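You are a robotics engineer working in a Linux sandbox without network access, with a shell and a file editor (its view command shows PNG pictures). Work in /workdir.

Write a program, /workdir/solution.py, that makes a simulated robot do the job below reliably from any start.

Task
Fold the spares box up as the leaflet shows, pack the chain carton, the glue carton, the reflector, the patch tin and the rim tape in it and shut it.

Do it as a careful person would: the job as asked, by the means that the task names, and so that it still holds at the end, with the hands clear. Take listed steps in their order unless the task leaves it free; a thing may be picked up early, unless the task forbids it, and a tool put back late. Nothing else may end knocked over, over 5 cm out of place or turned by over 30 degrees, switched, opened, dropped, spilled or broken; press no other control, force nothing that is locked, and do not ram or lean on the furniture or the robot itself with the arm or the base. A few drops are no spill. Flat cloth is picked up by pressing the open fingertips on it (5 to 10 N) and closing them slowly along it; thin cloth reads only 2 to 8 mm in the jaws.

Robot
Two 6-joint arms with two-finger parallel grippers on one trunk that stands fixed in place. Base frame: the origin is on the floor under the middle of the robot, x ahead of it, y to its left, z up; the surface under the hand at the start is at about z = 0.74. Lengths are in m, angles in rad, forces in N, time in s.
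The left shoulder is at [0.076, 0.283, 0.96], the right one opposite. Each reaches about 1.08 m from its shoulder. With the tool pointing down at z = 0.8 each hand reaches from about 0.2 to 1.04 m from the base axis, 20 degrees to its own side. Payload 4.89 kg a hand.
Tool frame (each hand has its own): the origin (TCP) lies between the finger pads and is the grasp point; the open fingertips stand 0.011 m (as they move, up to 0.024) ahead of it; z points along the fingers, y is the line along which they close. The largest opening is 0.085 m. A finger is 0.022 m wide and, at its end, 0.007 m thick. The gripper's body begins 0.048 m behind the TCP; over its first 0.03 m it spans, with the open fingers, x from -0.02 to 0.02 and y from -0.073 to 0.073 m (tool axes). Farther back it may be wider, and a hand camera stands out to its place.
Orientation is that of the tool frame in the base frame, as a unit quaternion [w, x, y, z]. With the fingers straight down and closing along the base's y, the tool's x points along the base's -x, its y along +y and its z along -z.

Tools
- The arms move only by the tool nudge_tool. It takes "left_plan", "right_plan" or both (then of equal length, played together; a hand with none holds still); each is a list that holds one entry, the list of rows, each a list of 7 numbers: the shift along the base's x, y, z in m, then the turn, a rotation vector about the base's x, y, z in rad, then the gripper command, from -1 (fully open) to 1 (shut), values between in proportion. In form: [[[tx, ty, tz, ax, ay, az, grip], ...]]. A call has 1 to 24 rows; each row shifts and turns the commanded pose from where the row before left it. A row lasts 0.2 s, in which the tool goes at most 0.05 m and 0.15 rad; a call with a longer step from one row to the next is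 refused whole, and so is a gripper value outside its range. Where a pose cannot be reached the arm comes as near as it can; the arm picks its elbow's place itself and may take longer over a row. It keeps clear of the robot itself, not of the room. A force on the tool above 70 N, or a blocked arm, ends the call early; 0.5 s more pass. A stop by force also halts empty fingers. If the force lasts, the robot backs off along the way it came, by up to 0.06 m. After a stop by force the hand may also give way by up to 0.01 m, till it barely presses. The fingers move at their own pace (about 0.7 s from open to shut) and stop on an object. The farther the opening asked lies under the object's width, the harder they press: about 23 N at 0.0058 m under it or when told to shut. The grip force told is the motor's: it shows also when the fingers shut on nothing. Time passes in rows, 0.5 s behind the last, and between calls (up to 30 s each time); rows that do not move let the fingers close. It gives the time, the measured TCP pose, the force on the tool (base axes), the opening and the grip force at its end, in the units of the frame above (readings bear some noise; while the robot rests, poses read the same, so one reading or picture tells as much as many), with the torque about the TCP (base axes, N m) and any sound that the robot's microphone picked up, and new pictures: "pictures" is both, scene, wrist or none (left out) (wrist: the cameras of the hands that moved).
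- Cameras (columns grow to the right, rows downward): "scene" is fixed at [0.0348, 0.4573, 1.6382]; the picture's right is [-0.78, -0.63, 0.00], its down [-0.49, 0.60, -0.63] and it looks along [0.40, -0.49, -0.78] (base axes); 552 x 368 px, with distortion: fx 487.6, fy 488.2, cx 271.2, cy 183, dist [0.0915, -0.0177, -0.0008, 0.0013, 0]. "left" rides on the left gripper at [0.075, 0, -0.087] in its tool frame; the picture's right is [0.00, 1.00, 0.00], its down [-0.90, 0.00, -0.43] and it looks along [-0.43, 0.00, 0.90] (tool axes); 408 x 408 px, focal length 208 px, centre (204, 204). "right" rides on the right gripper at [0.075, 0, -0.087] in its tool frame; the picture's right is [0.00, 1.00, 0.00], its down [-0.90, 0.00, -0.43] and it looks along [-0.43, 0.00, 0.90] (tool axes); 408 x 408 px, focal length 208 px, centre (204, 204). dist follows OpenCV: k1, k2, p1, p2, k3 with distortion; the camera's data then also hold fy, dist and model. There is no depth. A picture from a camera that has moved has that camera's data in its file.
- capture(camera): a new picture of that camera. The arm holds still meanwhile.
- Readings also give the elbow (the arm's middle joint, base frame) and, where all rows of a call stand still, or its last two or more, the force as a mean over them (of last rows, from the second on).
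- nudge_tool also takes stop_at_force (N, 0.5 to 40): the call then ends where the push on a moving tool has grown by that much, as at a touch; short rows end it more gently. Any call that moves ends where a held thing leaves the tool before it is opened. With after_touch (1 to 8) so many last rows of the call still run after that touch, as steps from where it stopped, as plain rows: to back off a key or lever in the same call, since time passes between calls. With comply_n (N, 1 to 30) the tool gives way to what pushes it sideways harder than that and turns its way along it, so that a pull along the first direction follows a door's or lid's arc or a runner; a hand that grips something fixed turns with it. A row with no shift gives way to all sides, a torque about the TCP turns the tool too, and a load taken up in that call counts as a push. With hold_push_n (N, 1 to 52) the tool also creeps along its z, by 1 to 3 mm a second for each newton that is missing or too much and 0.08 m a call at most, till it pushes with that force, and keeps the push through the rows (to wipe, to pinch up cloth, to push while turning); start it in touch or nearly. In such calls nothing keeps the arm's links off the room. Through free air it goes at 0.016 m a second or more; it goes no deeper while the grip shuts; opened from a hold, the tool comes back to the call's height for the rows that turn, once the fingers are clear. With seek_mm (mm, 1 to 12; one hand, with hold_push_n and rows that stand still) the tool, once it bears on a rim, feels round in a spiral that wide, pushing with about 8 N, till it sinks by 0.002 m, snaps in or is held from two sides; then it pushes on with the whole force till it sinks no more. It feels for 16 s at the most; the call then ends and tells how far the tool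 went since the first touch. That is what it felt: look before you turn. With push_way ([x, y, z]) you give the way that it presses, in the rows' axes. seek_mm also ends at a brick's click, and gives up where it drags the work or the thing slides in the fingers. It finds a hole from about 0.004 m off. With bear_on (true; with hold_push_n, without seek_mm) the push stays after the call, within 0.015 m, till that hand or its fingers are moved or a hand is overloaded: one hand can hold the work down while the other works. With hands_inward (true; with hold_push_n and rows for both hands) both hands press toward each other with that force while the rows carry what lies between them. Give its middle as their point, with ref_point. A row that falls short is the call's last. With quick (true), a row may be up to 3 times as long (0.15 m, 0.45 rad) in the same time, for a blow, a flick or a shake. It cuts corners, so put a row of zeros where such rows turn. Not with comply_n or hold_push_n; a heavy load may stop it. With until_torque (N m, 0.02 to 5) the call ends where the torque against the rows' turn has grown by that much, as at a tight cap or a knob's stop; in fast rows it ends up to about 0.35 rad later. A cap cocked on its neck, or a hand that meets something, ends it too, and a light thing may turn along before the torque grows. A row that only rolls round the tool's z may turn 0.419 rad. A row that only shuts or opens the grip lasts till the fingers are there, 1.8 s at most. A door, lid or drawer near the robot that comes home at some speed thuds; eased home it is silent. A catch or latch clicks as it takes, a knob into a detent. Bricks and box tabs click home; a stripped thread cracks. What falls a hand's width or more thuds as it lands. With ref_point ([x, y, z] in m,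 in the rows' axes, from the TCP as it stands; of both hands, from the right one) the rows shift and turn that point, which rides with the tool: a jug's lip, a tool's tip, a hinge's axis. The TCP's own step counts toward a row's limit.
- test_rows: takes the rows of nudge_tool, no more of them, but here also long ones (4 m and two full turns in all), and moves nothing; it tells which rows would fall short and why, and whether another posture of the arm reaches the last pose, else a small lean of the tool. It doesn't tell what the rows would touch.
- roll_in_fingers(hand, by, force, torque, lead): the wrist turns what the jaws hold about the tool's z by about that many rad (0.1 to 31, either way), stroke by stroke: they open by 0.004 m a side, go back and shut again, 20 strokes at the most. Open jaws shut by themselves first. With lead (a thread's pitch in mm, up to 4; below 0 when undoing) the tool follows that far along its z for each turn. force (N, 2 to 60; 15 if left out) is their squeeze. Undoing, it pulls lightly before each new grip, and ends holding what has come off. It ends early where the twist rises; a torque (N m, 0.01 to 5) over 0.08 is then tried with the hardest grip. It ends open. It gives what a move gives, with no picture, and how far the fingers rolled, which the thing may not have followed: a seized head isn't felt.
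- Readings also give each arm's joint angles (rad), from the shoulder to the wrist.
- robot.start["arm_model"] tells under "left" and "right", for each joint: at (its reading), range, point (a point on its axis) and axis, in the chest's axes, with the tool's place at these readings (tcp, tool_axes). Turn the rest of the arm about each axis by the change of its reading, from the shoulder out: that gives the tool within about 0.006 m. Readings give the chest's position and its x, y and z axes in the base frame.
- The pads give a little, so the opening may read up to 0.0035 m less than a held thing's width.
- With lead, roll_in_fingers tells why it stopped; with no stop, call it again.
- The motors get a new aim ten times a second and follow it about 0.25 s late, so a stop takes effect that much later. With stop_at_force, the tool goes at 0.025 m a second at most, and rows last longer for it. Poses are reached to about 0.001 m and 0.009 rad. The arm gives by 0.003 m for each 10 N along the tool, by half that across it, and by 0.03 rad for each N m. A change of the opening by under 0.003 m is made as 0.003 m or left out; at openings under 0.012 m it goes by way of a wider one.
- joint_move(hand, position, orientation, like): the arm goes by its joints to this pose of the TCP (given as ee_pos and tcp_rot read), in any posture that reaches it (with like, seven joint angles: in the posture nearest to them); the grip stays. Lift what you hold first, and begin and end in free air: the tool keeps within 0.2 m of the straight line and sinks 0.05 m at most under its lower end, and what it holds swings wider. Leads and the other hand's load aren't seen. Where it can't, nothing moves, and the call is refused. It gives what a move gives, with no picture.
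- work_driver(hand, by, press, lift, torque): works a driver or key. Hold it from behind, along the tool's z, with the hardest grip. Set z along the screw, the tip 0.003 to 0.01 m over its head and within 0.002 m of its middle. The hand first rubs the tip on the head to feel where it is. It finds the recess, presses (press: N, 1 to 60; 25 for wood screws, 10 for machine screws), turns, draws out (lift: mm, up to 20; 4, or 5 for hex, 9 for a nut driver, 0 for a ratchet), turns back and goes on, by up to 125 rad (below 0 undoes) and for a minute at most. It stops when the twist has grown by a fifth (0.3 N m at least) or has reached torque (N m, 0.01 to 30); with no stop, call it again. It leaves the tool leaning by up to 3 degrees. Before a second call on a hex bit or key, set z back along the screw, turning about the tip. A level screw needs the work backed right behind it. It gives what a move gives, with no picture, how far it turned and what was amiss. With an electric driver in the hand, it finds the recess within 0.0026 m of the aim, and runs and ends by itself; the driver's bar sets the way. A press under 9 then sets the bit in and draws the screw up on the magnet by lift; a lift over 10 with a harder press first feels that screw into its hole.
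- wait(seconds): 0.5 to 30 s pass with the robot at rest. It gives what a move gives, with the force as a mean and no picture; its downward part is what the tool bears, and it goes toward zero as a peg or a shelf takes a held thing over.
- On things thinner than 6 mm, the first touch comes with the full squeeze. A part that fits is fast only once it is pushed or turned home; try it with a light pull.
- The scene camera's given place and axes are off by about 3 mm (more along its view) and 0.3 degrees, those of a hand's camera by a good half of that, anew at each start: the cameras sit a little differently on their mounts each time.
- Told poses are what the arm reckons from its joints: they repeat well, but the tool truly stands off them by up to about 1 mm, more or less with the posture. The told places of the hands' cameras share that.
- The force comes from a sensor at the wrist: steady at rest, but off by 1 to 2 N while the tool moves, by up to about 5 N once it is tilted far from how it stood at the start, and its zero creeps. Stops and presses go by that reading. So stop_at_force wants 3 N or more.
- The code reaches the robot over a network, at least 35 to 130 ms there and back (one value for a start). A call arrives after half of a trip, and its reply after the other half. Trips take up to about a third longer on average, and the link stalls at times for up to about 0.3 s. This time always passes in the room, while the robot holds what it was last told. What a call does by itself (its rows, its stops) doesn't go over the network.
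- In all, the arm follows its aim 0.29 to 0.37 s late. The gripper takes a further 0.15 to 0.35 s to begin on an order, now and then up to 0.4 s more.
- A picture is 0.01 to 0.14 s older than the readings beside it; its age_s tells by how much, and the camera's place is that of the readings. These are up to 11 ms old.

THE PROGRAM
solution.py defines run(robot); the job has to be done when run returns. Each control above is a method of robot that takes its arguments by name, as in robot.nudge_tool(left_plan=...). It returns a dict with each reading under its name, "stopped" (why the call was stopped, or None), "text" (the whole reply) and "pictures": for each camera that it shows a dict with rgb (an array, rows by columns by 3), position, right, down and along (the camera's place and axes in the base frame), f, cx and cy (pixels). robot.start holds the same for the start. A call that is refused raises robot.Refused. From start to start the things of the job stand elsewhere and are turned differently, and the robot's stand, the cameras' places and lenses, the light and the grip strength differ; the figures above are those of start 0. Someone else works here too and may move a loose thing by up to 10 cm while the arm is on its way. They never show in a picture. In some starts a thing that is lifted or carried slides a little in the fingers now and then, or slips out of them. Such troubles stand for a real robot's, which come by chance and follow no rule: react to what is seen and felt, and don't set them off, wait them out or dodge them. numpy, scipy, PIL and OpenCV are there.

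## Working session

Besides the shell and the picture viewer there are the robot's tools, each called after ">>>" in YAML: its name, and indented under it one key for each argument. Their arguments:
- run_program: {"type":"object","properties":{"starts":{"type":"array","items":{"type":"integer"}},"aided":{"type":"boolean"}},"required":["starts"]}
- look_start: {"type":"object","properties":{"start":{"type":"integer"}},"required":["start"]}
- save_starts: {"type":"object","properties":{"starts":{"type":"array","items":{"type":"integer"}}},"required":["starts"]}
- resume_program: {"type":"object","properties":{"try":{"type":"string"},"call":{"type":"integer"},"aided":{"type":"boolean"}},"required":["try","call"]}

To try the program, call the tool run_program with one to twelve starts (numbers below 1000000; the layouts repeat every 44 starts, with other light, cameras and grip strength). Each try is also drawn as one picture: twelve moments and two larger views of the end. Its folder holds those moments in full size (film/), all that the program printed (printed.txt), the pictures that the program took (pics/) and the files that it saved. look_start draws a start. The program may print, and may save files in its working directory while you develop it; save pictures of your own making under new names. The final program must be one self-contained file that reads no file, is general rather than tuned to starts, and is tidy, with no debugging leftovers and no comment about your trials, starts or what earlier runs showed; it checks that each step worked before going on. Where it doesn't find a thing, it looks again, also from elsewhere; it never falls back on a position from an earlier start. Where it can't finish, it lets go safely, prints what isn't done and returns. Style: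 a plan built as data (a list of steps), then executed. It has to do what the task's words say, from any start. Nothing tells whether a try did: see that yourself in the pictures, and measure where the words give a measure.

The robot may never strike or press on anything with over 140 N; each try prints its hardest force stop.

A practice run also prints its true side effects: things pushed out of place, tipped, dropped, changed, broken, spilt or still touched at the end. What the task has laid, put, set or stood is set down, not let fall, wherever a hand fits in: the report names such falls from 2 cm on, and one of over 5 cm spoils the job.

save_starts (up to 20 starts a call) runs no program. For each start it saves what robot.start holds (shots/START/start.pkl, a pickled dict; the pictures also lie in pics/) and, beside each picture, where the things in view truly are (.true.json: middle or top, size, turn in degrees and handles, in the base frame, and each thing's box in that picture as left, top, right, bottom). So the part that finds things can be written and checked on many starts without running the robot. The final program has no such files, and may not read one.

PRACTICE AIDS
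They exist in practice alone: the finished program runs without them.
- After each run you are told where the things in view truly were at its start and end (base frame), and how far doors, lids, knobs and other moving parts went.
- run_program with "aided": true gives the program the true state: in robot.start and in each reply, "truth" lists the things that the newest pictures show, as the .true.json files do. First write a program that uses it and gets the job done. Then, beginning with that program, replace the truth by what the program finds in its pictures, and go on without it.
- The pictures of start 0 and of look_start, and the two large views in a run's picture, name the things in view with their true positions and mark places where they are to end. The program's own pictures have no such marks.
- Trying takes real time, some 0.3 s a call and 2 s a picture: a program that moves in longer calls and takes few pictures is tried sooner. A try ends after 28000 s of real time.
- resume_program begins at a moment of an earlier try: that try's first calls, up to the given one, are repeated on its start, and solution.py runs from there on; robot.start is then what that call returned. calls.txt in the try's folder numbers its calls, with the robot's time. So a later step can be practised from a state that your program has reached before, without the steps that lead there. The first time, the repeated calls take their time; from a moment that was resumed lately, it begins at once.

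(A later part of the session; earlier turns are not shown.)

View /workdir/tmp/a.png

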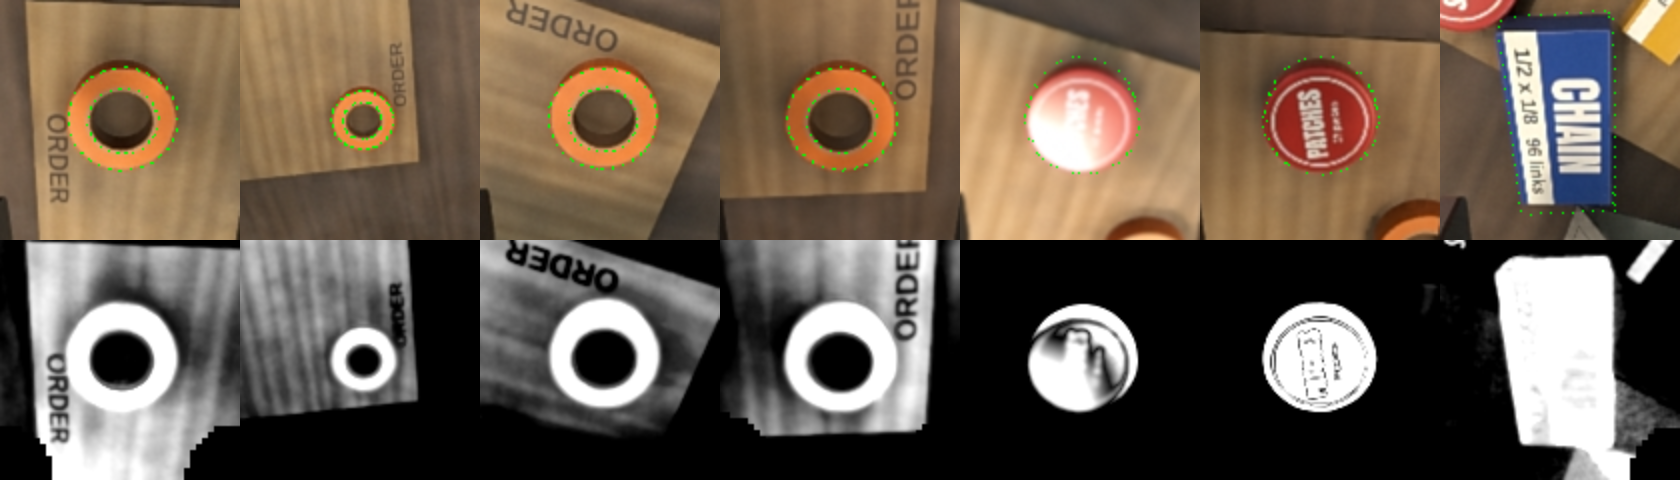

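```bash
cd /workdir && ls && wc -l src/*.py && cat mk.sh && cat fk.sh
```

```text
data.py
dev.py
dev2.py
diag.py
ed.py
exp.py
fake.py
fk.sh
kin.py
kv.py
lg.sh
lh.sh
log.txt
mk.sh
model.py
montage.py
pics
plan_dev.py
rec.py
res.py
runs
shots
solution.py
src
src_046
start0
steps.py
stitch.py
tmp
vis.py
  101 src/a_base.py
  346 src/b_arm.py
  134 src/c_eyes.py
   37 src/c_eyes0.py
  193 src/c_fit.py
   61 src/c_model.py
  466 src/d_fold.py
  198 src/e_pack.py
   26 src/e_pack0.py
  224 src/f_plan.py
  109 src/z_dev.py
 1895 total
cd /workdir/src; cat a_base.py b_arm.py c_model.py c_fit.py ${EYES:-c_eyes.py} d_fold.py ${PACK:-e_pack.py} f_plan.py z_dev.py $1 > ../solution.py
OMP_NUM_THREADS=1 python3 fake.py $@ | sed 's/fold the //g; s/the \(left\|right\) hand/\1/g; s/  */ /g' | cut -c1-220
```

```bash
cd /workdir && cat src/a_base.py src/b_arm.py
```

```text
"""Folds the spares box as its leaflet shows, packs the five spares and shuts it.

Work is laid out in the box's own frame, in mm and degrees: the origin lies on the table
under the middle of the floor, +X points to the side nearest the robot, +Y to the lid.
Card springs back, so every crease is bent well past the angle at which it has to rest.
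"""
import re
from collections import Counter, namedtuple
from contextlib import suppress
from copy import deepcopy
from functools import lru_cache
from itertools import product

import cv2
import numpy as np
from scipy.spatial.distance import cdist
from scipy.spatial.transform import Rotation

TABLE = 0.74
X, Y, Z = np.eye(3)

# The blank: where its creases lie and how wide its panels are.
CARD = 3.0
SIDE, EAR, FRONT, KNEE, BACK, WING = 101.4, 88.3, -91.5, -148.0, 91.6, 96.8
WALL, WALL_TOP, LID = 53.1, 6.7, 173.2

# Half the width of a fingertip.
FINGER = 11.0

# A pose of a hand: its fingertips, the way they point, the side of its camera, its opening.
Spot = namedtuple('Spot', 'tip along camera gap', defaults=[0])


class Failed(Exception):
    """The job cannot go on."""


class Missed(Failed):
    """A step did not work, but may be tried again."""


def unit(v):
    return v / np.linalg.norm(v, axis=-1, keepdims=True)


def cos_sin(degrees):
    return np.cos(np.radians(degrees)), np.sin(np.radians(degrees))


def dot(a, b):
    return (a * b).sum(-1, keepdims=True)


def turn(vector):
    """The rotation matrix of a rotation vector in rad."""
    return Rotation.from_rotvec(vector).as_matrix()


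def heading(degrees):
    return np.array([*cos_sin(degrees), 0])


def span(first, last, step):
    """Evenly spaced values from first to last, at most step apart."""
    return np.linspace(first, last, int(np.ceil(abs(last - first) / step)) + 1)


def upright(x, y, z, camera, gap=0):
    return Spot(np.array([x, y, z], float), -Z, camera, gap)


def raised(spot, z):
    return spot._replace(tip=np.array([spot.tip[0], spot.tip[1], z]))


class Frame:
    """A frame on the table top: x and y in m and yaw in rad in the base frame, mm inside."""

    def __init__(self, x, y, yaw):
        self.place = np.array([x, y, yaw], float)
        self.origin = np.array([x, y, TABLE])
        self.axes = turn(yaw * Z)

    def to_base(self, points):
        return self.origin + np.asarray(points, float) @ self.axes.T / 1000

    def to_local(self, points):
        return (np.asarray(points, float) - self.origin) @ self.axes * 1000

    def shifted(self, x, y, degrees=0.0):
        return Frame(*self.to_base([x, y, 0])[:2], self.place[2] + np.radians(degrees))

    def toward(self, other, share):
        return Frame(*(self.place + (other.place - self.place) * share))

    def distance(self, other):
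        """About how far, in mm, a point of the box lies apart in the two frames."""
        points = 100 * np.array([X, -X, Y, -Y])
        return 1000 * np.linalg.norm(self.to_base(points) - other.to_base(points), axis=1).max()


# ---------------------------------------------------------------- arms

def tip_length(gap):
    """How far, in m, the fingertips stand ahead of the TCP at an opening in mm."""
    return np.interp(gap, [0, 9, 21, 42, 64, 85], [23.7, 24.6, 25.0, 23.4, 19.3, 12.8]) / 1000


def poses_for(spots, box):
    """The TCP positions and tool axes, in the base frame, for spots in the box's frame."""
    tip, along, camera, gap = (np.array(column, float) for column in zip(*spots))
    along = unit(along)
    camera = unit(camera - along * dot(camera, along))
    tool = box.axes @ np.stack([camera, np.cross(along, camera), along], -1)
    return box.to_base(tip) - tool[:, :, 2] * tip_length(gap)[:, None], tool


def beads(first, last, radius, count):
    """Spheres (x, y, z, radius) along a line, or along each of many lines."""
    centres = np.linspace(first, last, count, axis=-2)
    return np.concatenate([centres, np.full_like(centres[..., :1], radius)], -1)


@lru_cache
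def gripper_spheres(gap):
    """The gripper and its camera as spheres in the tool frame, in m."""
    half, tip = gap / 2000, tip_length(gap)
    parts = [beads([0, 0, -0.085], [0, 0, -0.142], 0.043, 3),
             beads([-0.042, 0, -0.095], [-0.042, 0, -0.13], 0.024, 2),
             [[0.08, 0, -0.1, 0.028], [0.05, 0, -0.115, 0.015]]]
    for side in (-1, 1):
        parts += [beads([0, side * (half + 0.001), tip - 0.006],
                        [0, side * (half + 0.004), tip - 0.034], 0.011, 3),
                  beads([0, side * (half + 0.017), tip - 0.048],
                        [0, side * (0.052 + half / 4), -0.068 - half / 3], 0.018, 4)]
    return np.vstack(parts)


def grippers(tcp, tool, gaps):
    spheres = np.array([gripper_spheres(gap) for gap in np.broadcast_to(gaps, len(tcp))])
    spheres[..., :3] = spheres[..., :3] @ tool.transpose(0, 2, 1) + tcp[:, None]
    return spheres


def clearance(these, those):
    """The least distance in mm from each of many sets of spheres to all of the others."""
    those = those.reshape(-1, 4)
    apart = cdist(these.reshape(-1, 4)[:, :3], those[:, :3]) - those[:, 3]
    return 1000 * (apart.min(1).reshape(these.shape[:-1]) - these[..., 3]).min(-1)


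class Arm:
    """One arm's reach and rough shape, with the elbow up, for many poses at once."""

    def __init__(self, model, chest):
        point, axis = np.array(model['point']), np.array(model['axis'])
        self.base = point[0] + chest
        self.side = np.sign(-self.base[1])
        self.upper, self.fore = (np.linalg.norm(np.cross(point[j] - point[i], axis[1]))
                                 for i, j in ((1, 3), (3, 4)))
        self.shoulder, self.offset = np.abs((point[[1, 5]] - point[0]) @ axis[1])
        self.wrist, self.tool = np.abs(axis[5:] @ (model['tcp'] - point[5]))

    def layout(self, tcp, along):
        """The wrist's middle, the arm's plane as two level ways, and the wrist's forward way."""
        middle = tcp - self.tool * along
        x, y, _ = (middle - self.base).T
        pan = np.arctan2(y, x) - self.side * np.arcsin(np.minimum(1, self.offset / np.hypot(x, y)))
        out = np.stack([np.cos(pan), np.sin(pan), 0 * pan], -1)
        across = np.cross(Z, out)
        return middle, out, self.side * across, unit(np.cross(along, across))

    def roll(self, tcp, tool):
        camera, along = tool[:, :, 0], tool[:, :, 2]
        back = -self.layout(tcp, along)[3]
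        return np.arctan2(dot(np.cross(back, camera), along), dot(back, camera))

    def rolls_freely(self, tcp, tool):
        """Whether the wrist can go from each pose to the next without passing its stop."""
        return (np.abs(np.diff(self.roll(tcp, tool), axis=0)) < np.pi).all()

    def rolled(self, tcp, along, roll):
        back = -self.layout(tcp, along)[3]
        camera = np.cos(roll) * back + np.sin(roll) * np.cross(along, back)
        return np.stack([camera, np.cross(along, camera), along], -1)

    def shape(self, tcp, tool, gaps):
        """The arm as spheres at each pose, and by about how many mm each is within reach."""
        along = tool[:, :, 2]
        middle, out, inward, forward = self.layout(tcp, along)
        knuckle = middle - self.wrist * forward
        r, h = dot(knuckle - self.base, out), dot(knuckle - self.base, Z)
        reach = np.hypot(r, h)
        rise = np.arctan2(h, r) + np.arccos(np.clip(
            (reach ** 2 + self.upper ** 2 - self.fore ** 2) / (2 * reach * self.upper), -1, 1))
        base = self.base + 0 * tcp
        elbow = base + self.upper * (np.cos(rise) * out + np.sin(rise) * Z)
        wrist, shoulder = knuckle - self.offset * inward, self.shoulder * inward
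        spheres = np.concatenate([
            beads(base - 0.15 * Z, base, 0.065, 3), beads(base, base + shoulder, 0.065, 3),
            beads(base + shoulder, elbow + shoulder, 0.058, 8),
            beads(elbow + shoulder, elbow, 0.06, 3), beads(elbow, wrist, 0.043, 9),
            beads(wrist - 0.015 * inward, knuckle, 0.043, 4),
            beads(knuckle - 0.02 * forward, middle, 0.043, 4),
            beads(middle - 0.02 * along, middle + 0.1 * along, 0.043, 4),
            grippers(tcp, tool, gaps),
            beads(base + 1.1 * shoulder, base, 0.08, 1),
            beads(elbow + 1.15 * shoulder, elbow, 0.102, 1), beads(elbow, elbow, 0.08, 1),
            beads(wrist - 0.02 * inward, wrist, 0.058, 2)], 1)
        root, end = spheres[:, :14, None], spheres[:, None, 25:-5]
        fold = np.linalg.norm(root[..., :3] - end[..., :3], axis=-1) - root[..., 3] - end[..., 3]
        ease = np.c_[1000 * (self.upper + self.fore - 0.008 - reach), 1000 * (r - 0.06),
                     1000 * fold.min((1, 2)) - 28, 150 * (2.98 - np.abs(self.roll(tcp, tool)))]
        return spheres, ease.min(1)


class Room:
    """What stands round the box: the robot's slab, the leaflet, the board of spares, and the
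    rack beside the table, whose frame lies at its near left corner."""

    def __init__(self):
        self.table = self.leaflet = self.board = None

    def clearance(self, spheres, board=True):
        """The least distance in mm from each set of spheres to these things."""
        centre, radius = spheres[..., :3], 1000 * spheres[..., 3]
        apart = 1000 * np.hypot(np.maximum(centre[..., 0] - 0.162, 0),
                                np.maximum(centre[..., 2] - 0.8, 0))
        if self.table:
            u, v, z = np.moveaxis(self.table.to_local(centre), -1, 0)
            apart = np.minimum(apart, np.hypot(np.maximum(390 - u, 0), np.maximum(15 - v, 0)))
        if self.leaflet:
            u, v, z = np.moveaxis(self.leaflet.to_local(centre), -1, 0)
            apart = np.minimum(apart, np.max(
                [np.abs(u) - 215, 0.42 * z - 0.907 * v, z - 268, v - 200], 0))
        if self.board and board:
            u, v, z = np.moveaxis(self.board.to_local(centre), -1, 0)
            apart = np.minimum(apart, np.max([np.abs(u) - 80, np.abs(v) - 145, z - 33], 0))
        return (apart - radius).min(-1)


class Hand:
    """Moves one hand through spots of the box's frame."""
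    APART = 12

    def __init__(self, rig, name):
        self.rig, self.name, self.other = rig, name, None
        self.arm = Arm(rig.reading['arm_model'][name], np.array(rig.reading['chest position']))
        self.gap = min(85, round(self.opening()))
        self.aim = self.pose()
        self.pin = self.unloaded = self.carrying = self.home = self.parked = None
        self.set_home(0.33, -0.58 if name == 'right' else 0.42)

    def set_home(self, x, y):
        """Choose where the hand parks; return the mm that it has to spare there."""
        self.home = np.array([x, y, 1.09]), turn(np.pi * Y)
        self.parked = self.arm.shape(self.home[0][None], self.home[1][None], 85)[0]
        return self.rig.room.clearance(self.parked[0, 3:])

    def read(self, what):
        return np.array(self.rig.reading[f'{self.name}_{what}'], float)

    def pose(self):
        w, x, y, z = self.read('tcp_rot')
        return self.read('ee_pos'), Rotation.from_quat([x, y, z, w]).as_matrix()

    def opening(self):
        return 1000 * float(self.read('finger_gap'))

    def force(self):
        return self.read('wrist_force') @ self.rig.box.axes

    def tip(self):
        tcp, tool = self.pose()
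        return self.rig.box.to_local(tcp + tool[:, 2] * tip_length(self.gap))

    def spheres(self):
        tcp, tool = self.pose()
        return self.arm.shape(tcp[None], tool[None], self.gap)[0]

    def fits(self, spots, box, board=True):
        """The arm's spheres at these spots, and its mm to spare while the other is parked."""
        spheres, ease = self.arm.shape(*poses_for(spots, box), [spot.gap for spot in spots])
        return spheres, np.min([ease, self.rig.room.clearance(spheres[:, 3:], board) - 3,
                                clearance(spheres, self.other.parked) - self.APART], 0)

    def play(self, rows, **options):
        plan = [[[*map(float, row), 1 - 2 * self.gap / 85] for row in rows]]
        return self.rig.call('nudge_tool', **{f'{self.name}_plan': plan}, **options)

    def follow(self, tcps, tools, step=40, guard=None):
        """Go through poses, step mm a row. With a guard in N, say whether a touch ended it."""
        rows, goals = [], []
        for goal, (tcp, tool) in enumerate(zip(tcps, tools)):
            shift, twist = tcp - self.aim[0], Rotation.from_matrix(tool @ self.aim[1].T).as_rotvec()
            count = int(max(1000 * np.linalg.norm(shift) / step, np.linalg.norm(twist) / 0.14)) + 1
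            rows += [np.r_[shift, twist] / count] * count
            goals += [goal] * count
            self.aim = tcp, tool
        options = {'stop_at_force': guard} if guard else {}
        for first in range(0, len(rows), 24):
            reply = self.play(rows[first:first + 24], **options)
            stopped = reply['stopped'] or ('out of reach' if 'out of reach' in reply['text'] else '')
            if not stopped:
                continue
            self.aim = self.pose()
            let_go = re.search(r'row (\d+).*left the tool', stopped)
            if let_go and self.carrying:
                raise Missed(f'the {self.carrying} slipped out of the fingers')
            if let_go:
                goal = goals[first + int(let_go[1]) - 1]
                return self.follow(tcps[goal:], tools[goal:], step, guard)
            if guard and reply['stopped']:
                return True
            self.rig.margin += 8
            raise Missed(f'the {self.name} hand was stopped: {stopped}')
        return False

    def move(self, *spots, step=40, guard=None):
        self.gap = spots[-1].gap
        return self.follow(*poses_for(spots, self.rig.box), step, guard)

    def grip(self, gap):
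        """Set the opening where the hand stands and return the opening that it reads."""
        self.gap = gap
        self.play(np.zeros((1, 6)))
        self.rig.wait(0.5)
        return self.opening()

    def rise(self, height=None):
        """Go straight up until the fingertips are over the box, or at least that high."""
        self.aim = tcp, tool = self.pose()
        rise = ((height or self.rig.headroom) - self.tip()[2]) / 1000
        if rise > 0.002:
            tcps = tcp + np.minimum(rise, [0.004, 0.01, rise / 2, rise])[:, None] * Z
            tools = np.array([tool] * 4)
            apart = clearance(self.arm.shape(tcps, tools, self.gap)[0], self.other.spheres())
            if apart.min() < min(0, apart[0] - 2):
                raise Missed(f'the {self.name} hand is hemmed in')
            self.follow(tcps, tools)
        self.pin = None

    def cross(self, tcp, tool):
        """Go to a pose on a way that is clear of the other arm and the room."""
        first, facing = self.pose()
        ends = np.array([first, tcp])
        rolls = self.arm.roll(ends, np.array([facing, tool]))
        count = int(max(np.ptp(rolls) / 0.12, np.linalg.norm(tcp - first) / 0.035)) + 6
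        t = np.linspace(0, 1, count)[:, None]
        along = unit(facing[:, 2] * (1 - t) + tool[:, 2] * t)
        line = first + (tcp - first) * t + abs(tcp[2] - first[2]) * t * (1 - t) * Z
        aside = -self.arm.side * Y
        for x, y, z in sorted(product((0, 0.08, -0.08, 0.16), (0, 0.08, 0.16, 0.28), (0, 0.1, 0.2)),
                              key=np.linalg.norm):
            tcps = line + (x * X + y * aside + z * Z) * np.sin(np.pi * t)
            tools = self.arm.rolled(tcps, along, rolls[0] * (1 - t) + rolls[1] * t)
            spheres, ease = self.arm.shape(tcps, tools, self.gap)
            if self.carrying:
                end = 0.03 * tools[:, :, 0]
                spheres = np.concatenate([spheres, beads(tcps - end, tcps + end, 0.024, 3)], 1)
            spare = np.array([ease, self.rig.room.clearance(spheres[:, 3:]) - 10,
                              clearance(spheres, self.other.spheres()) - self.APART - 6])
            if (spare.min(1) > np.minimum(self.rig.margin, spare[:, [0, -1]].min(1)) - 2).all():
                self.follow(tcps[1:], tools[1:])
                self.aim = self.pose()
                return
        raise Failed(f'the {self.name} hand finds no free way')

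    def travel(self, spot, height=None):
        """Go up, across and down to a spot in free air."""
        height = height or self.rig.headroom
        self.rise(height)
        self.gap = spot.gap
        tcps, tools = poses_for([raised(spot, max(height, spot.tip[2]))], self.rig.box)
        self.cross(tcps[0], tools[0])
        self.move(spot)
        self.aim = self.pose()

    def park(self):
        """Go out of the other arm's way."""
        if np.linalg.norm(self.pose()[0] - self.home[0]) > 0.01:
            self.rise()
            self.cross(*self.home)

    def touch(self, spot, guard=4, step=1):
        """Feel down to a spot; return the fingertips' height at a touch, else None."""
        return self.tip()[2] if self.move(spot, step=step, guard=guard) else None

    def let_go(self):
        """Set down what the hand carries and open it if it grips anything."""
        self.aim = tcp, tool = self.pose()
        gripping, carrying, self.carrying = self.opening() > self.gap + 1.4, self.carrying, None
        if gripping and carrying:
            self.follow([tcp - self.tip()[2] / 1000 * Z], [tool], step=2, guard=4)
        if gripping:
            self.grip(min(85, round(self.opening()) + (8 if carrying else 22)))

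    def bear(self, push=0 * Z):
        """Press down and stay so, pushing sideways by as many N as asked."""
        excess = (self.force() - self.unloaded + push) * [1, 1, 0]
        self.play([np.r_[self.rig.box.axes @ excess / 3200, 0, 0, 0]] + [np.zeros(6)] * 4,
                  hold_push_n=35, bear_on=True, push_way=[0, 0, -1])
        self.aim = self.pose()


class Rig:
    """The robot with its newest readings, and what is known about the box and the room."""

    def __init__(self, robot):
        self.robot, self.reading, self.clicks = robot, robot.start, 0
        self.misses, self.margin = Counter(), 0
        self.box, self.room = Frame(0.55, -0.15, np.pi), Room()
        self.folds, self.locked, self.spares, self.headroom = {}, set(), {}, 110
        self.mounts = {camera: np.zeros(6) for camera in ('scene', 'left', 'right')}
        self.hands = self.left, self.right = Hand(self, 'left'), Hand(self, 'right')
        self.left.other, self.right.other = self.right, self.left

    def call(self, control, **arguments):
        try:
            reply = getattr(self.robot, control)(**arguments)
        except self.robot.Refused as refusal:
            raise Failed(f'{control} was refused: {refusal}') from refusal
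        if 'left_ee_pos' in reply:
            self.reading = reply
        self.clicks += sum(line.count('click') for line in reply['text'].splitlines()
                           if line.startswith('heard'))
        return reply

    def wait(self, seconds):
        self.call('wait', seconds=seconds)

    def let_go(self):
        """Free both hands and take them away."""
        for action in (self.left.let_go, self.right.let_go, self.park):
            with suppress(Failed):
                action()

    def park(self):
        """Park both hands, the one that holds the box last unless it hems the other in."""
        first, last = sorted(self.hands, key=lambda hand: (hand.pin is not None, -hand.tip()[2]))
        try:
            first.park()
        except Failed:
            last.park()
            first.park()
        last.park()
```

```bash
cd /workdir && cat src/c_model.py src/c_fit.py src/c_eyes.py
```

```text
# ---------------------------------------------------------------- the blank's shape

def prism(ring, thickness):
    """A solid as the corners of its two faces."""
    return np.array([ring, np.add(ring, thickness)])


def block(length, width, height, z=0):
    return prism([(length / 2 * u, width / 2 * v, z) for u, v in ((1, 1), (-1, 1), (-1, -1), (1, -1))],
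                 height * Z)


def disc(width, height, z=0):
    return prism([width / 2 * heading(angle) + z * Z for angle in range(0, 360, 15)], height * Z)


def both_halves(*points):
    """A panel's outline from the points of one half, as (along its crease, out from it)."""
    return [*points, *((-u, v) for u, v in reversed(points))]


def panels(folds):
    """The box's panels as named prisms in its frame, with the creases at these angles."""
    found = {}

    def add(name, origin, along, out, up, outline):
        c, s = cos_sin(folds.get(name, 0))
        out, up = c * out + s * up, c * up - s * out
        found[name] = prism(origin + np.array(outline) @ [along, out] - CARD / 2 * up, CARD * up)
        return origin, out, up

    middle = CARD / 2 * Z
    add('floor', middle + FRONT * Y, X, Y, Z, both_halves((SIDE, 0), (SIDE, BACK - FRONT)))
    for side, sx in (('near', X), ('far', -X)):
        origin, out, up = add(f'{side} side', middle + SIDE * sx, Y, sx, Z,
                              both_halves((EAR, 0), (EAR, 53.5)))
        for end, sy in (('back', Y), ('front', -Y)):
            add(f'{side} {end} ear', origin + EAR * sy, out, sy, up,
                [(3.6, 0), (52, 0), (52, 48), (42, 58.6), (3.6, 58.6)])
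    origin, out, up = add('front wall', middle + FRONT * Y, X, -Y, Z,
                          both_halves((103, 0), (103, WALL)))
    origin, out, up = add('wall top', origin + WALL * out, X, out, up,
                          both_halves((99, 0), (99, WALL_TOP)))
    add('inner wall', origin + WALL_TOP * out, X, out, up,
        both_halves((99, 0), (96, 52), (73, 52), (73, 55), (39, 55), (39, 52)))
    origin, out, up = add('back wall', middle + BACK * Y, X, Y, Z,
                          both_halves((102, 0), (102, WALL)))
    origin, out, up = add('lid', origin + WALL * out, X, out, up, both_halves((98, 0), (98, LID)))
    add('flap', origin + LID * out, X, out, up, both_halves((92, 0), (80.5, 44.8)))
    for side, sx in (('near', X), ('far', -X)):
        add(f'{side} wing', origin + WING * sx, out, sx, up,
            [(6, 0), (10.3, 15), (23.3, 28), (40.3, 38), (55.3, 46), (148.3, 46), (166.3, 0)])
    return found


def footprint(folds):
    """Points along the edges of all panels."""
    return np.vstack([np.linspace(panel[0], np.roll(panel[0], 1, 0), 4).reshape(-1, 3)
                      for panel in panels(folds).values()])


# ---------------------------------------------------------------- finding shapes in pictures

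class View:
    """A picture as logarithms of red, green and blue, blank where the robot is in the way."""

    def __init__(self, rig, camera, picture):
        self.camera, self.mount = camera, rig.mounts[camera]
        self.eye = np.array(picture['position'])
        self.axes = np.array([picture['right'], picture['down'], picture['along']]).T
        self.focus = np.array([picture['f'], picture.get('fy') or picture['f']])
        self.centre = np.array([picture['cx'], picture['cy']]) - 0.5
        rgb = np.array(picture['rgb'], np.float32)
        if picture.get('dist') is not None:
            lens = np.r_[np.c_[np.diag(self.focus), self.centre], [Z]]
            rgb = cv2.undistort(rgb, lens, np.array(picture['dist']))
        self.logs = np.log(cv2.GaussianBlur(rgb, (0, 0), 0.7) + 6)
        hidden = self.hidden(np.vstack([hand.spheres()[0] for hand in rig.hands]))
        self.logs[hidden | (rgb.sum(-1) == 0)] = np.nan
        self.logs[[0, -1]] = self.logs[:, [0, -1]] = np.nan

    def hidden(self, spheres):
        """Which pixels look at these spheres."""
        rows, columns = self.logs.shape[:2]
        pixels = np.stack(np.meshgrid(np.arange(1, columns, 3), np.arange(1, rows, 3)), -1)
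        rays = unit(np.dstack([(pixels - self.centre) / self.focus, 1 + 0 * pixels[..., 0]]))
        rays = rays @ self.axes.T
        away, radius = spheres[:, :3] - self.eye, spheres[:, 3] + 0.004
        beside = (away ** 2).sum(1) - radius ** 2
        mask = (rays @ away[beside > 0].T > np.sqrt(beside[beside > 0])).any(-1)
        return cv2.resize(np.uint8(mask), (columns, rows), interpolation=cv2.INTER_NEAREST) > 0

    def relative(self, points, nudge=np.zeros(6)):
        """Points of the base frame in the camera's axes, allowing for how it sits on its mount."""
        mount = self.mount + nudge
        return ((points - self.eye) @ self.axes - mount[:3] / 1000) @ turn(np.radians(mount[3:]))

    def project(self, points, nudge=np.zeros(6)):
        seen = self.relative(points, nudge)
        return self.centre + self.focus * seen[..., :2] / np.maximum(seen[..., 2:], 0.01)

    def hide(self, shape, frame):
        """Blank out a thing that is known, so that it is not taken for another."""
        for solid in shape.values():
            pixels = self.project(frame.to_base(solid.reshape(-1, 3)))
            cv2.fillConvexPoly(self.logs, cv2.convexHull(np.int32(pixels.round())), [np.nan] * 3)


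def sample(image, pixels):
    """An image's values at pixel places; not a number outside it."""
    places = np.float32(pixels).reshape(-1, pixels.shape[-2], 2)
    values = cv2.remap(image, places, None, cv2.INTER_LINEAR, borderMode=cv2.BORDER_REPLICATE)
    return values.reshape(pixels.shape[:-1] + image.shape[2:])


def corners_of(shape):
    return np.vstack([solid.reshape(-1, 3) for solid in shape.values()])


def outline(shape, eye, spacing):
    """Points of a shape's outline as seen from an eye in its frame.

    Each comes as shares of the corners, with its level way outward and a weight, which is
    less where edges coincide.
    """
    def shadow(points):
        return eye[:2] + (points[:, :2] - eye[:2]) * eye[2] / np.maximum(eye[2] - points[:, 2:], 80)

    corners = corners_of(shape)
    low = shadow(corners).min(0) - 12
    flat = shadow(corners) - low
    canvas = np.zeros(np.int32(flat.max(0) + 12)[::-1], np.uint8)
    edges, first = [], 0
    for solid in shape.values():
        rings = first + np.arange(solid.size // 3).reshape(2, -1)
        nexts = np.roll(rings, 1, 1)
        for face in (*rings, *np.r_[rings, nexts[::-1]].T):
            cv2.fillPoly(canvas, [np.int32(16 * flat[face])], 1, shift=4)
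        edges += [*zip(rings.flat, nexts.flat), *rings.T]
        first += rings.size
    a, b = np.array(edges).T
    ends = np.cumsum(np.linalg.norm(flat[b] - flat[a], axis=1) + 1e-6)
    places = np.interp(np.arange(spacing / 2, ends[-1], spacing), np.r_[0, ends], range(len(a) + 1))
    edge, part = np.int32(places), places[:, None] % 1
    shares = np.eye(first)[a[edge]] * (1 - part) + np.eye(first)[b[edge]] * part
    across = unit(flat[b[edge]] - flat[a[edge]]) @ [[0, 1], [-1, 0]]
    probes = shadow(shares @ corners) - low + np.array([2, 6, -2, -6])[:, None, None] * across
    covered = canvas[tuple(np.int32(probes.round()).T[::-1])].T > 0
    side = 1 * (~covered[:2].any(0) & covered[2]) - (~covered[2:].any(0) & covered[0])
    shares, outward = shares[side != 0], (across * side[:, None])[side != 0]
    beside = shadow(shares @ corners) + spacing * outward
    crowd = np.maximum(1 - cdist(beside, beside) / max(spacing, 4) / 2, 0).sum(1)
    return shares, np.c_[outward, 0 * crowd], 2 / crowd


def search(views, tint, shape, pivot, turns, xs, ys, spacing=25):
    """The frame in which a shape's outline stands out best, of a grid round a pivot frame."""
    shares, outward, _ = outline(shape, 1e5 * Z, spacing)
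    points, margin = shares @ corners_of(shape), 0.7 * (xs[1] - xs[0]) * outward
    pairs = np.vstack([points - margin, points + margin])
    shifts = np.array(list(product(xs, ys, [0])))
    scores = np.zeros((len(turns), len(shifts)))
    for view in views:
        image = tint(view)
        for score, angle in zip(scores, turns):
            frame = pivot.shifted(0, 0, angle)
            seen = view.relative(frame.to_base(pairs))
            moved = view.relative(frame.to_base(shifts)) - view.relative(frame.origin)
            x, y, depth = np.float32(moved.T[:, :, None]) + np.float32(seen.T[:, None])
            depth = np.maximum(depth, 0.01)
            (fx, fy), (cx, cy) = np.float32([view.focus, view.centre])
            inner, outer = np.hsplit(cv2.remap(image, cx + fx * x / depth, cy + fy * y / depth,
                                               cv2.INTER_NEAREST, borderValue=np.nan), 2)
            score += np.nansum(np.clip(inner - outer, -0.2, 0.2), 1)
    angle, shift = np.unravel_index(scores.argmax(), scores.shape)
    return pivot.shifted(0, 0, turns[angle]).shifted(*shifts[shift, :2])


def edges_near(image, pixels, normals, reach):
    """How far along each normal the image falls most steeply, and by how much."""
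    steps = np.arange(-reach - 2, reach + 2.1, 0.5)
    profile = sample(image, pixels[:, None] + steps[:, None] * normals[:, None])
    fall = np.nan_to_num(profile[:, :-6] - profile[:, 6:])
    best = (fall / (1 + (steps[3:-3] / reach) ** 2))[:, 1:-1].argmax(1) + 1
    before, peak, after = (fall[np.arange(len(fall)), best + k] for k in (-1, 0, 1))
    between = np.clip((after - before) / np.maximum(4 * peak - 2 * before - 2 * after, 1e-6), -1, 1)
    seen = np.isfinite(profile[:, len(steps) // 2 + np.array([-4, 0, 4])]).all(1)
    return steps[best + 3] + between / 2, np.where(seen, peak, np.nan)


Fit = namedtuple('Fit', 'frame angles share count')


def fit(views, tint, shape, frame, angles=None, spacing=5, reaches=(8, 5, 3, 2, 2), cameras=()):
    """Pull a shape's outline onto the edges in the views; shape takes a dict of angles.

    The mounts of the cameras named are refined too. The result tells how many points of the
    outline were in view and what share of them lies on an edge.
    """
    names, given = list(angles or {}), list((angles or {}).values())
    own = 3 + len(names)
    spread = np.r_[30, 30, 10, [4] * len(names), [1.7, 1.7, 1.7, 0.17, 0.17, 0.17] * len(cameras)]
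    change, images = np.zeros(len(spread)), [tint(view) for view in views]

    def state(change):
        bent = dict(zip(names, given + change[3:own]))
        return frame.shifted(*change[:3]), bent, dict(zip(cameras, change[own:].reshape(-1, 6)))

    for reach in reaches:
        states = [state(change + step) for step in np.r_[[0 * spread], np.diag(spread / 100)]]
        placed = [place.to_base(corners_of(shape(bent))) for place, bent, _ in states]
        place, bent, _ = states[0]
        found = []
        for view, image in zip(views, images):
            shares, outward, worth = outline(shape(bent), place.to_local(view.eye), spacing)
            pixels = np.array([view.project(shares @ corners, nudges.get(view.camera, np.zeros(6)))
                               for corners, (_, _, nudges) in zip(placed, states)])
            along = np.cross(outward, Z) @ place.axes.T / 1000
            mm = view.project(shares @ placed[0] + along) - view.project(shares @ placed[0]) + 1e-9
            normals = unit(mm) @ [[0, -1], [1, 0]]
            slopes = 100 * ((pixels[1:] - pixels[0]) * normals).sum(-1).T
            found.append((slopes, worth, 0.8 + 0.7 * np.linalg.norm(mm, axis=1),
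                          *edges_near(image, pixels[0], normals, reach)))
        slopes, worth, leeway, offsets, falls = map(np.concatenate, zip(*found))
        strength, step = np.clip(np.nan_to_num(falls) / 0.15, 0, 1) ** 2, 0 * change
        for width in (reach, reach / 2, reach / 3):
            weights = strength / (1 + ((offsets - slopes @ step) / width) ** 2) ** 2
            step = np.linalg.solve((slopes.T * weights) @ slopes + np.eye(len(step)),
                                   (slopes.T * weights) @ offsets - change / spread)
        change += step * spread
    place, bent, nudges = state(change)
    for mount, nudge in {view.camera: (view.mount, nudges.get(view.camera, 0))
                         for view in views}.values():
        mount += nudge
    count = worth @ np.isfinite(falls)
    good = (falls > 0.06) & (np.abs(offsets - slopes @ step) < leeway)
    return Fit(place, bent, worth @ good / max(count, 1), round(count))


def card_tint(view):
    """A mix of the colours in which card stands out from the table, be it lit or shaded."""
    return view.logs @ np.float32([-0.3, 1.45, -1])


def paper_tint(view):
    return 0.3 * view.logs[..., 2]


def table_tint(view):
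    """How nearly each pixel is as brown as the table and the wooden things on it."""
    brown = view.logs @ np.float32([1.3, -1.1, -0.2])
    return 2 * np.clip(brown - np.nanpercentile(brown, 70), -0.18, -0.08)


# ---------------------------------------------------------------- looking

Sought = namedtuple('Sought', 'name shape tint spacing least')

BLANK = Sought('blank', panels({}), card_tint, 6, 0.45)
TABLE_TOP = Sought('table', {'top': prism(
    [(0, 0, 0), (0, -1272, 0), (780, -1272, 0), (780, 0, 0)], -Z)}, table_tint, 10, 0.25)
LEAFLET = Sought('leaflet', {'face': prism(
    [(-210, 0, 0), (210, 0, 0), (210, 141, 265), (-210, 141, 265)], Y)}, paper_tint, 10, 0.4)
BOARD = Sought('board', {'board': block(160, 290, 9)}, card_tint, 5, 0.5)


def snapshots(rig, *cameras):
    return [View(rig, camera, rig.call('capture', camera=camera)['pictures'][camera])
            for camera in cameras]


def locate(views, sought, *grid):
    """The frame of a thing, sought on a grid of places; None where it does not show well."""
    frame = search(views, sought.tint, sought.shape, *grid, 4 * sought.spacing)
    found = fit(views, sought.tint, lambda _: sought.shape, frame, spacing=sought.spacing)
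    return found.frame if found.share > sought.least and found.count > 20 else None


def go_looking(rig, hand, target, facing=None):
    """Bring a hand's camera over a point of the box's frame, if asked from a certain side."""
    home = unit(rig.box.to_local(hand.arm.base) * [1, 1, 0] - target * [1, 1, 0])
    liked = 30 * home if facing is None else 150 * facing
    spots = [Spot(target + offset * heading(way) + 250 * Z, -Z, camera,
                  hand.gap if hand.carrying else 85)
             for offset in (40, 100, 170, 250) for way in range(0, 360, 30)
             for camera in (heading(way), home)]
    spheres, spare = hand.fits(spots, rig.box)
    spare = np.minimum(spare, clearance(spheres, hand.other.spheres()) - 45)
    cost = [np.linalg.norm(spot.tip - 250 * Z - target - 60 * spot.camera) - spot.camera @ liked
            for spot in spots] - np.minimum(spare, 60)
    if spare.max() < 0:
        raise Failed(f'the {hand.name} hand cannot get a view')
    hand.travel(spots[np.where(spare > 0, cost, np.inf).argmin()])


def overview(rig, hand, x, y, lean):
    """A view from high over the table, with the hand leaning forward by so many rad."""
    hand.cross(np.array([x, y, hand.home[0][2]]), turn(-lean * Y) @ hand.home[1])
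    view, = snapshots(rig, hand.name)
    hand.park()
    return view


def find(rig, views, sought, *grid):
    """Find a thing in the views; failing that, in views from other places."""
    frame = locate(views, sought, *grid)
    for hand, x, y in ((rig.right, 0.55, -0.15), (rig.left, 0.4, 0.05), (rig.right, 0.35, -0.4)):
        if not frame:
            views = [views[-1], overview(rig, hand, x, y, 0.3)]
            frame = locate(views, sought, *grid)
    if not frame:
        raise Failed(f'the {sought.name} is nowhere to be seen')
    return frame


def fit_box(rig, views, frame, guesses):
    """The best fit of the box near a frame, from guesses at its folds, the likeliest first."""
    fits = []
    for folds in guesses:
        loose = {name: angle for name, angle in folds.items() if name not in rig.locked}
        found = fit(views, card_tint, lambda angles: panels({**folds, **angles}), frame, loose)
        fits.append(found._replace(angles={**folds, **found.angles}))
    return max(fits, key=lambda found: (2 * found.share - 1) * found.count + 10 * (found is fits[0]))


def look(rig, hand, stay=False, guesses=None):
    """Find the box anew, from other sides if need be; return the fit."""
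    guesses = guesses or [rig.folds]
    for facing in (None, -Y, X, Y):
        if facing is not None or not stay:
            go_looking(rig, hand, (100 if rig.locked else 40) * Y, facing)
        views = snapshots(rig, hand.name)
        found = fit_box(rig, views, rig.box, guesses)
        if found.share < 0.7 or found.count < 50:
            views += snapshots(rig, 'scene')
            shifts = span(-128, 128, 8)
            frame = search(views, card_tint, panels(found.angles), rig.box, span(-36, 36, 3),
                           shifts, shifts)
            found = fit_box(rig, views, frame, guesses)
        if found.share > 0.55 and found.count >= 50:
            rig.box = found.frame
            return found
    raise Failed('the box is nowhere to be seen')


def has_moved(rig, hand, stay=False):
    """Look at the box and tell whether it lies elsewhere than was thought."""
    thought = rig.box
    return look(rig, hand, stay).frame.distance(thought) > 8


def calibrate(rig, hand):
    """Learn how a hand's camera sits on its mount, from views of the blank from two sides."""
    for _ in range(3):
        views = []
        for facing in (Y, -Y):
            go_looking(rig, hand, 70 * Y, facing)
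            views += snapshots(rig, hand.name)
        found = fit(views, card_tint, panels, rig.box, cameras=[hand.name])
        if min(fit([view], card_tint, panels, found.frame, reaches=[2]).share for view in views) > 0.7:
            rig.box = found.frame
            return
        rig.mounts[hand.name][:] = 0
        look(rig, hand)
    raise Failed(f'the {hand.name} camera does not see the blank well')


def survey(rig):
    """Find the blank and all that stands round it."""
    room = rig.room
    rig.park()
    views = snapshots(rig, 'left', 'right')
    views += [overview(rig, rig.right, 0.42, -0.2, 0.45), overview(rig, rig.left, 0.38, 0.15, 0.3)]
    shifts = span(-360, 360, 10)
    rig.box = find(rig, views, BLANK, rig.box, span(-54, 54, 3), shifts, shifts)
    room.table = find(rig, views, TABLE_TOP, Frame(*rig.box.place[:2], 0), span(-55, 55, 1),
                      span(-310, -90, 10), span(350, 850, 10))
    room.leaflet = find(rig, views, LEAFLET, room.table.shifted(400, -600, -90), span(-30, 30, 2),
                        span(-240, 240, 12), span(-120, 120, 12))
    for view in views:
        view.hide(BLANK.shape, rig.box)
        view.hide(LEAFLET.shape, room.leaflet)
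    room.board = find(rig, views, BOARD, room.table.shifted(300, -230), span(-90, 87, 3),
                      span(-240, 240, 10), span(-160, 160, 10))
    for hand in (rig.right, rig.left):
        rig.park()
        calibrate(rig, hand)
```

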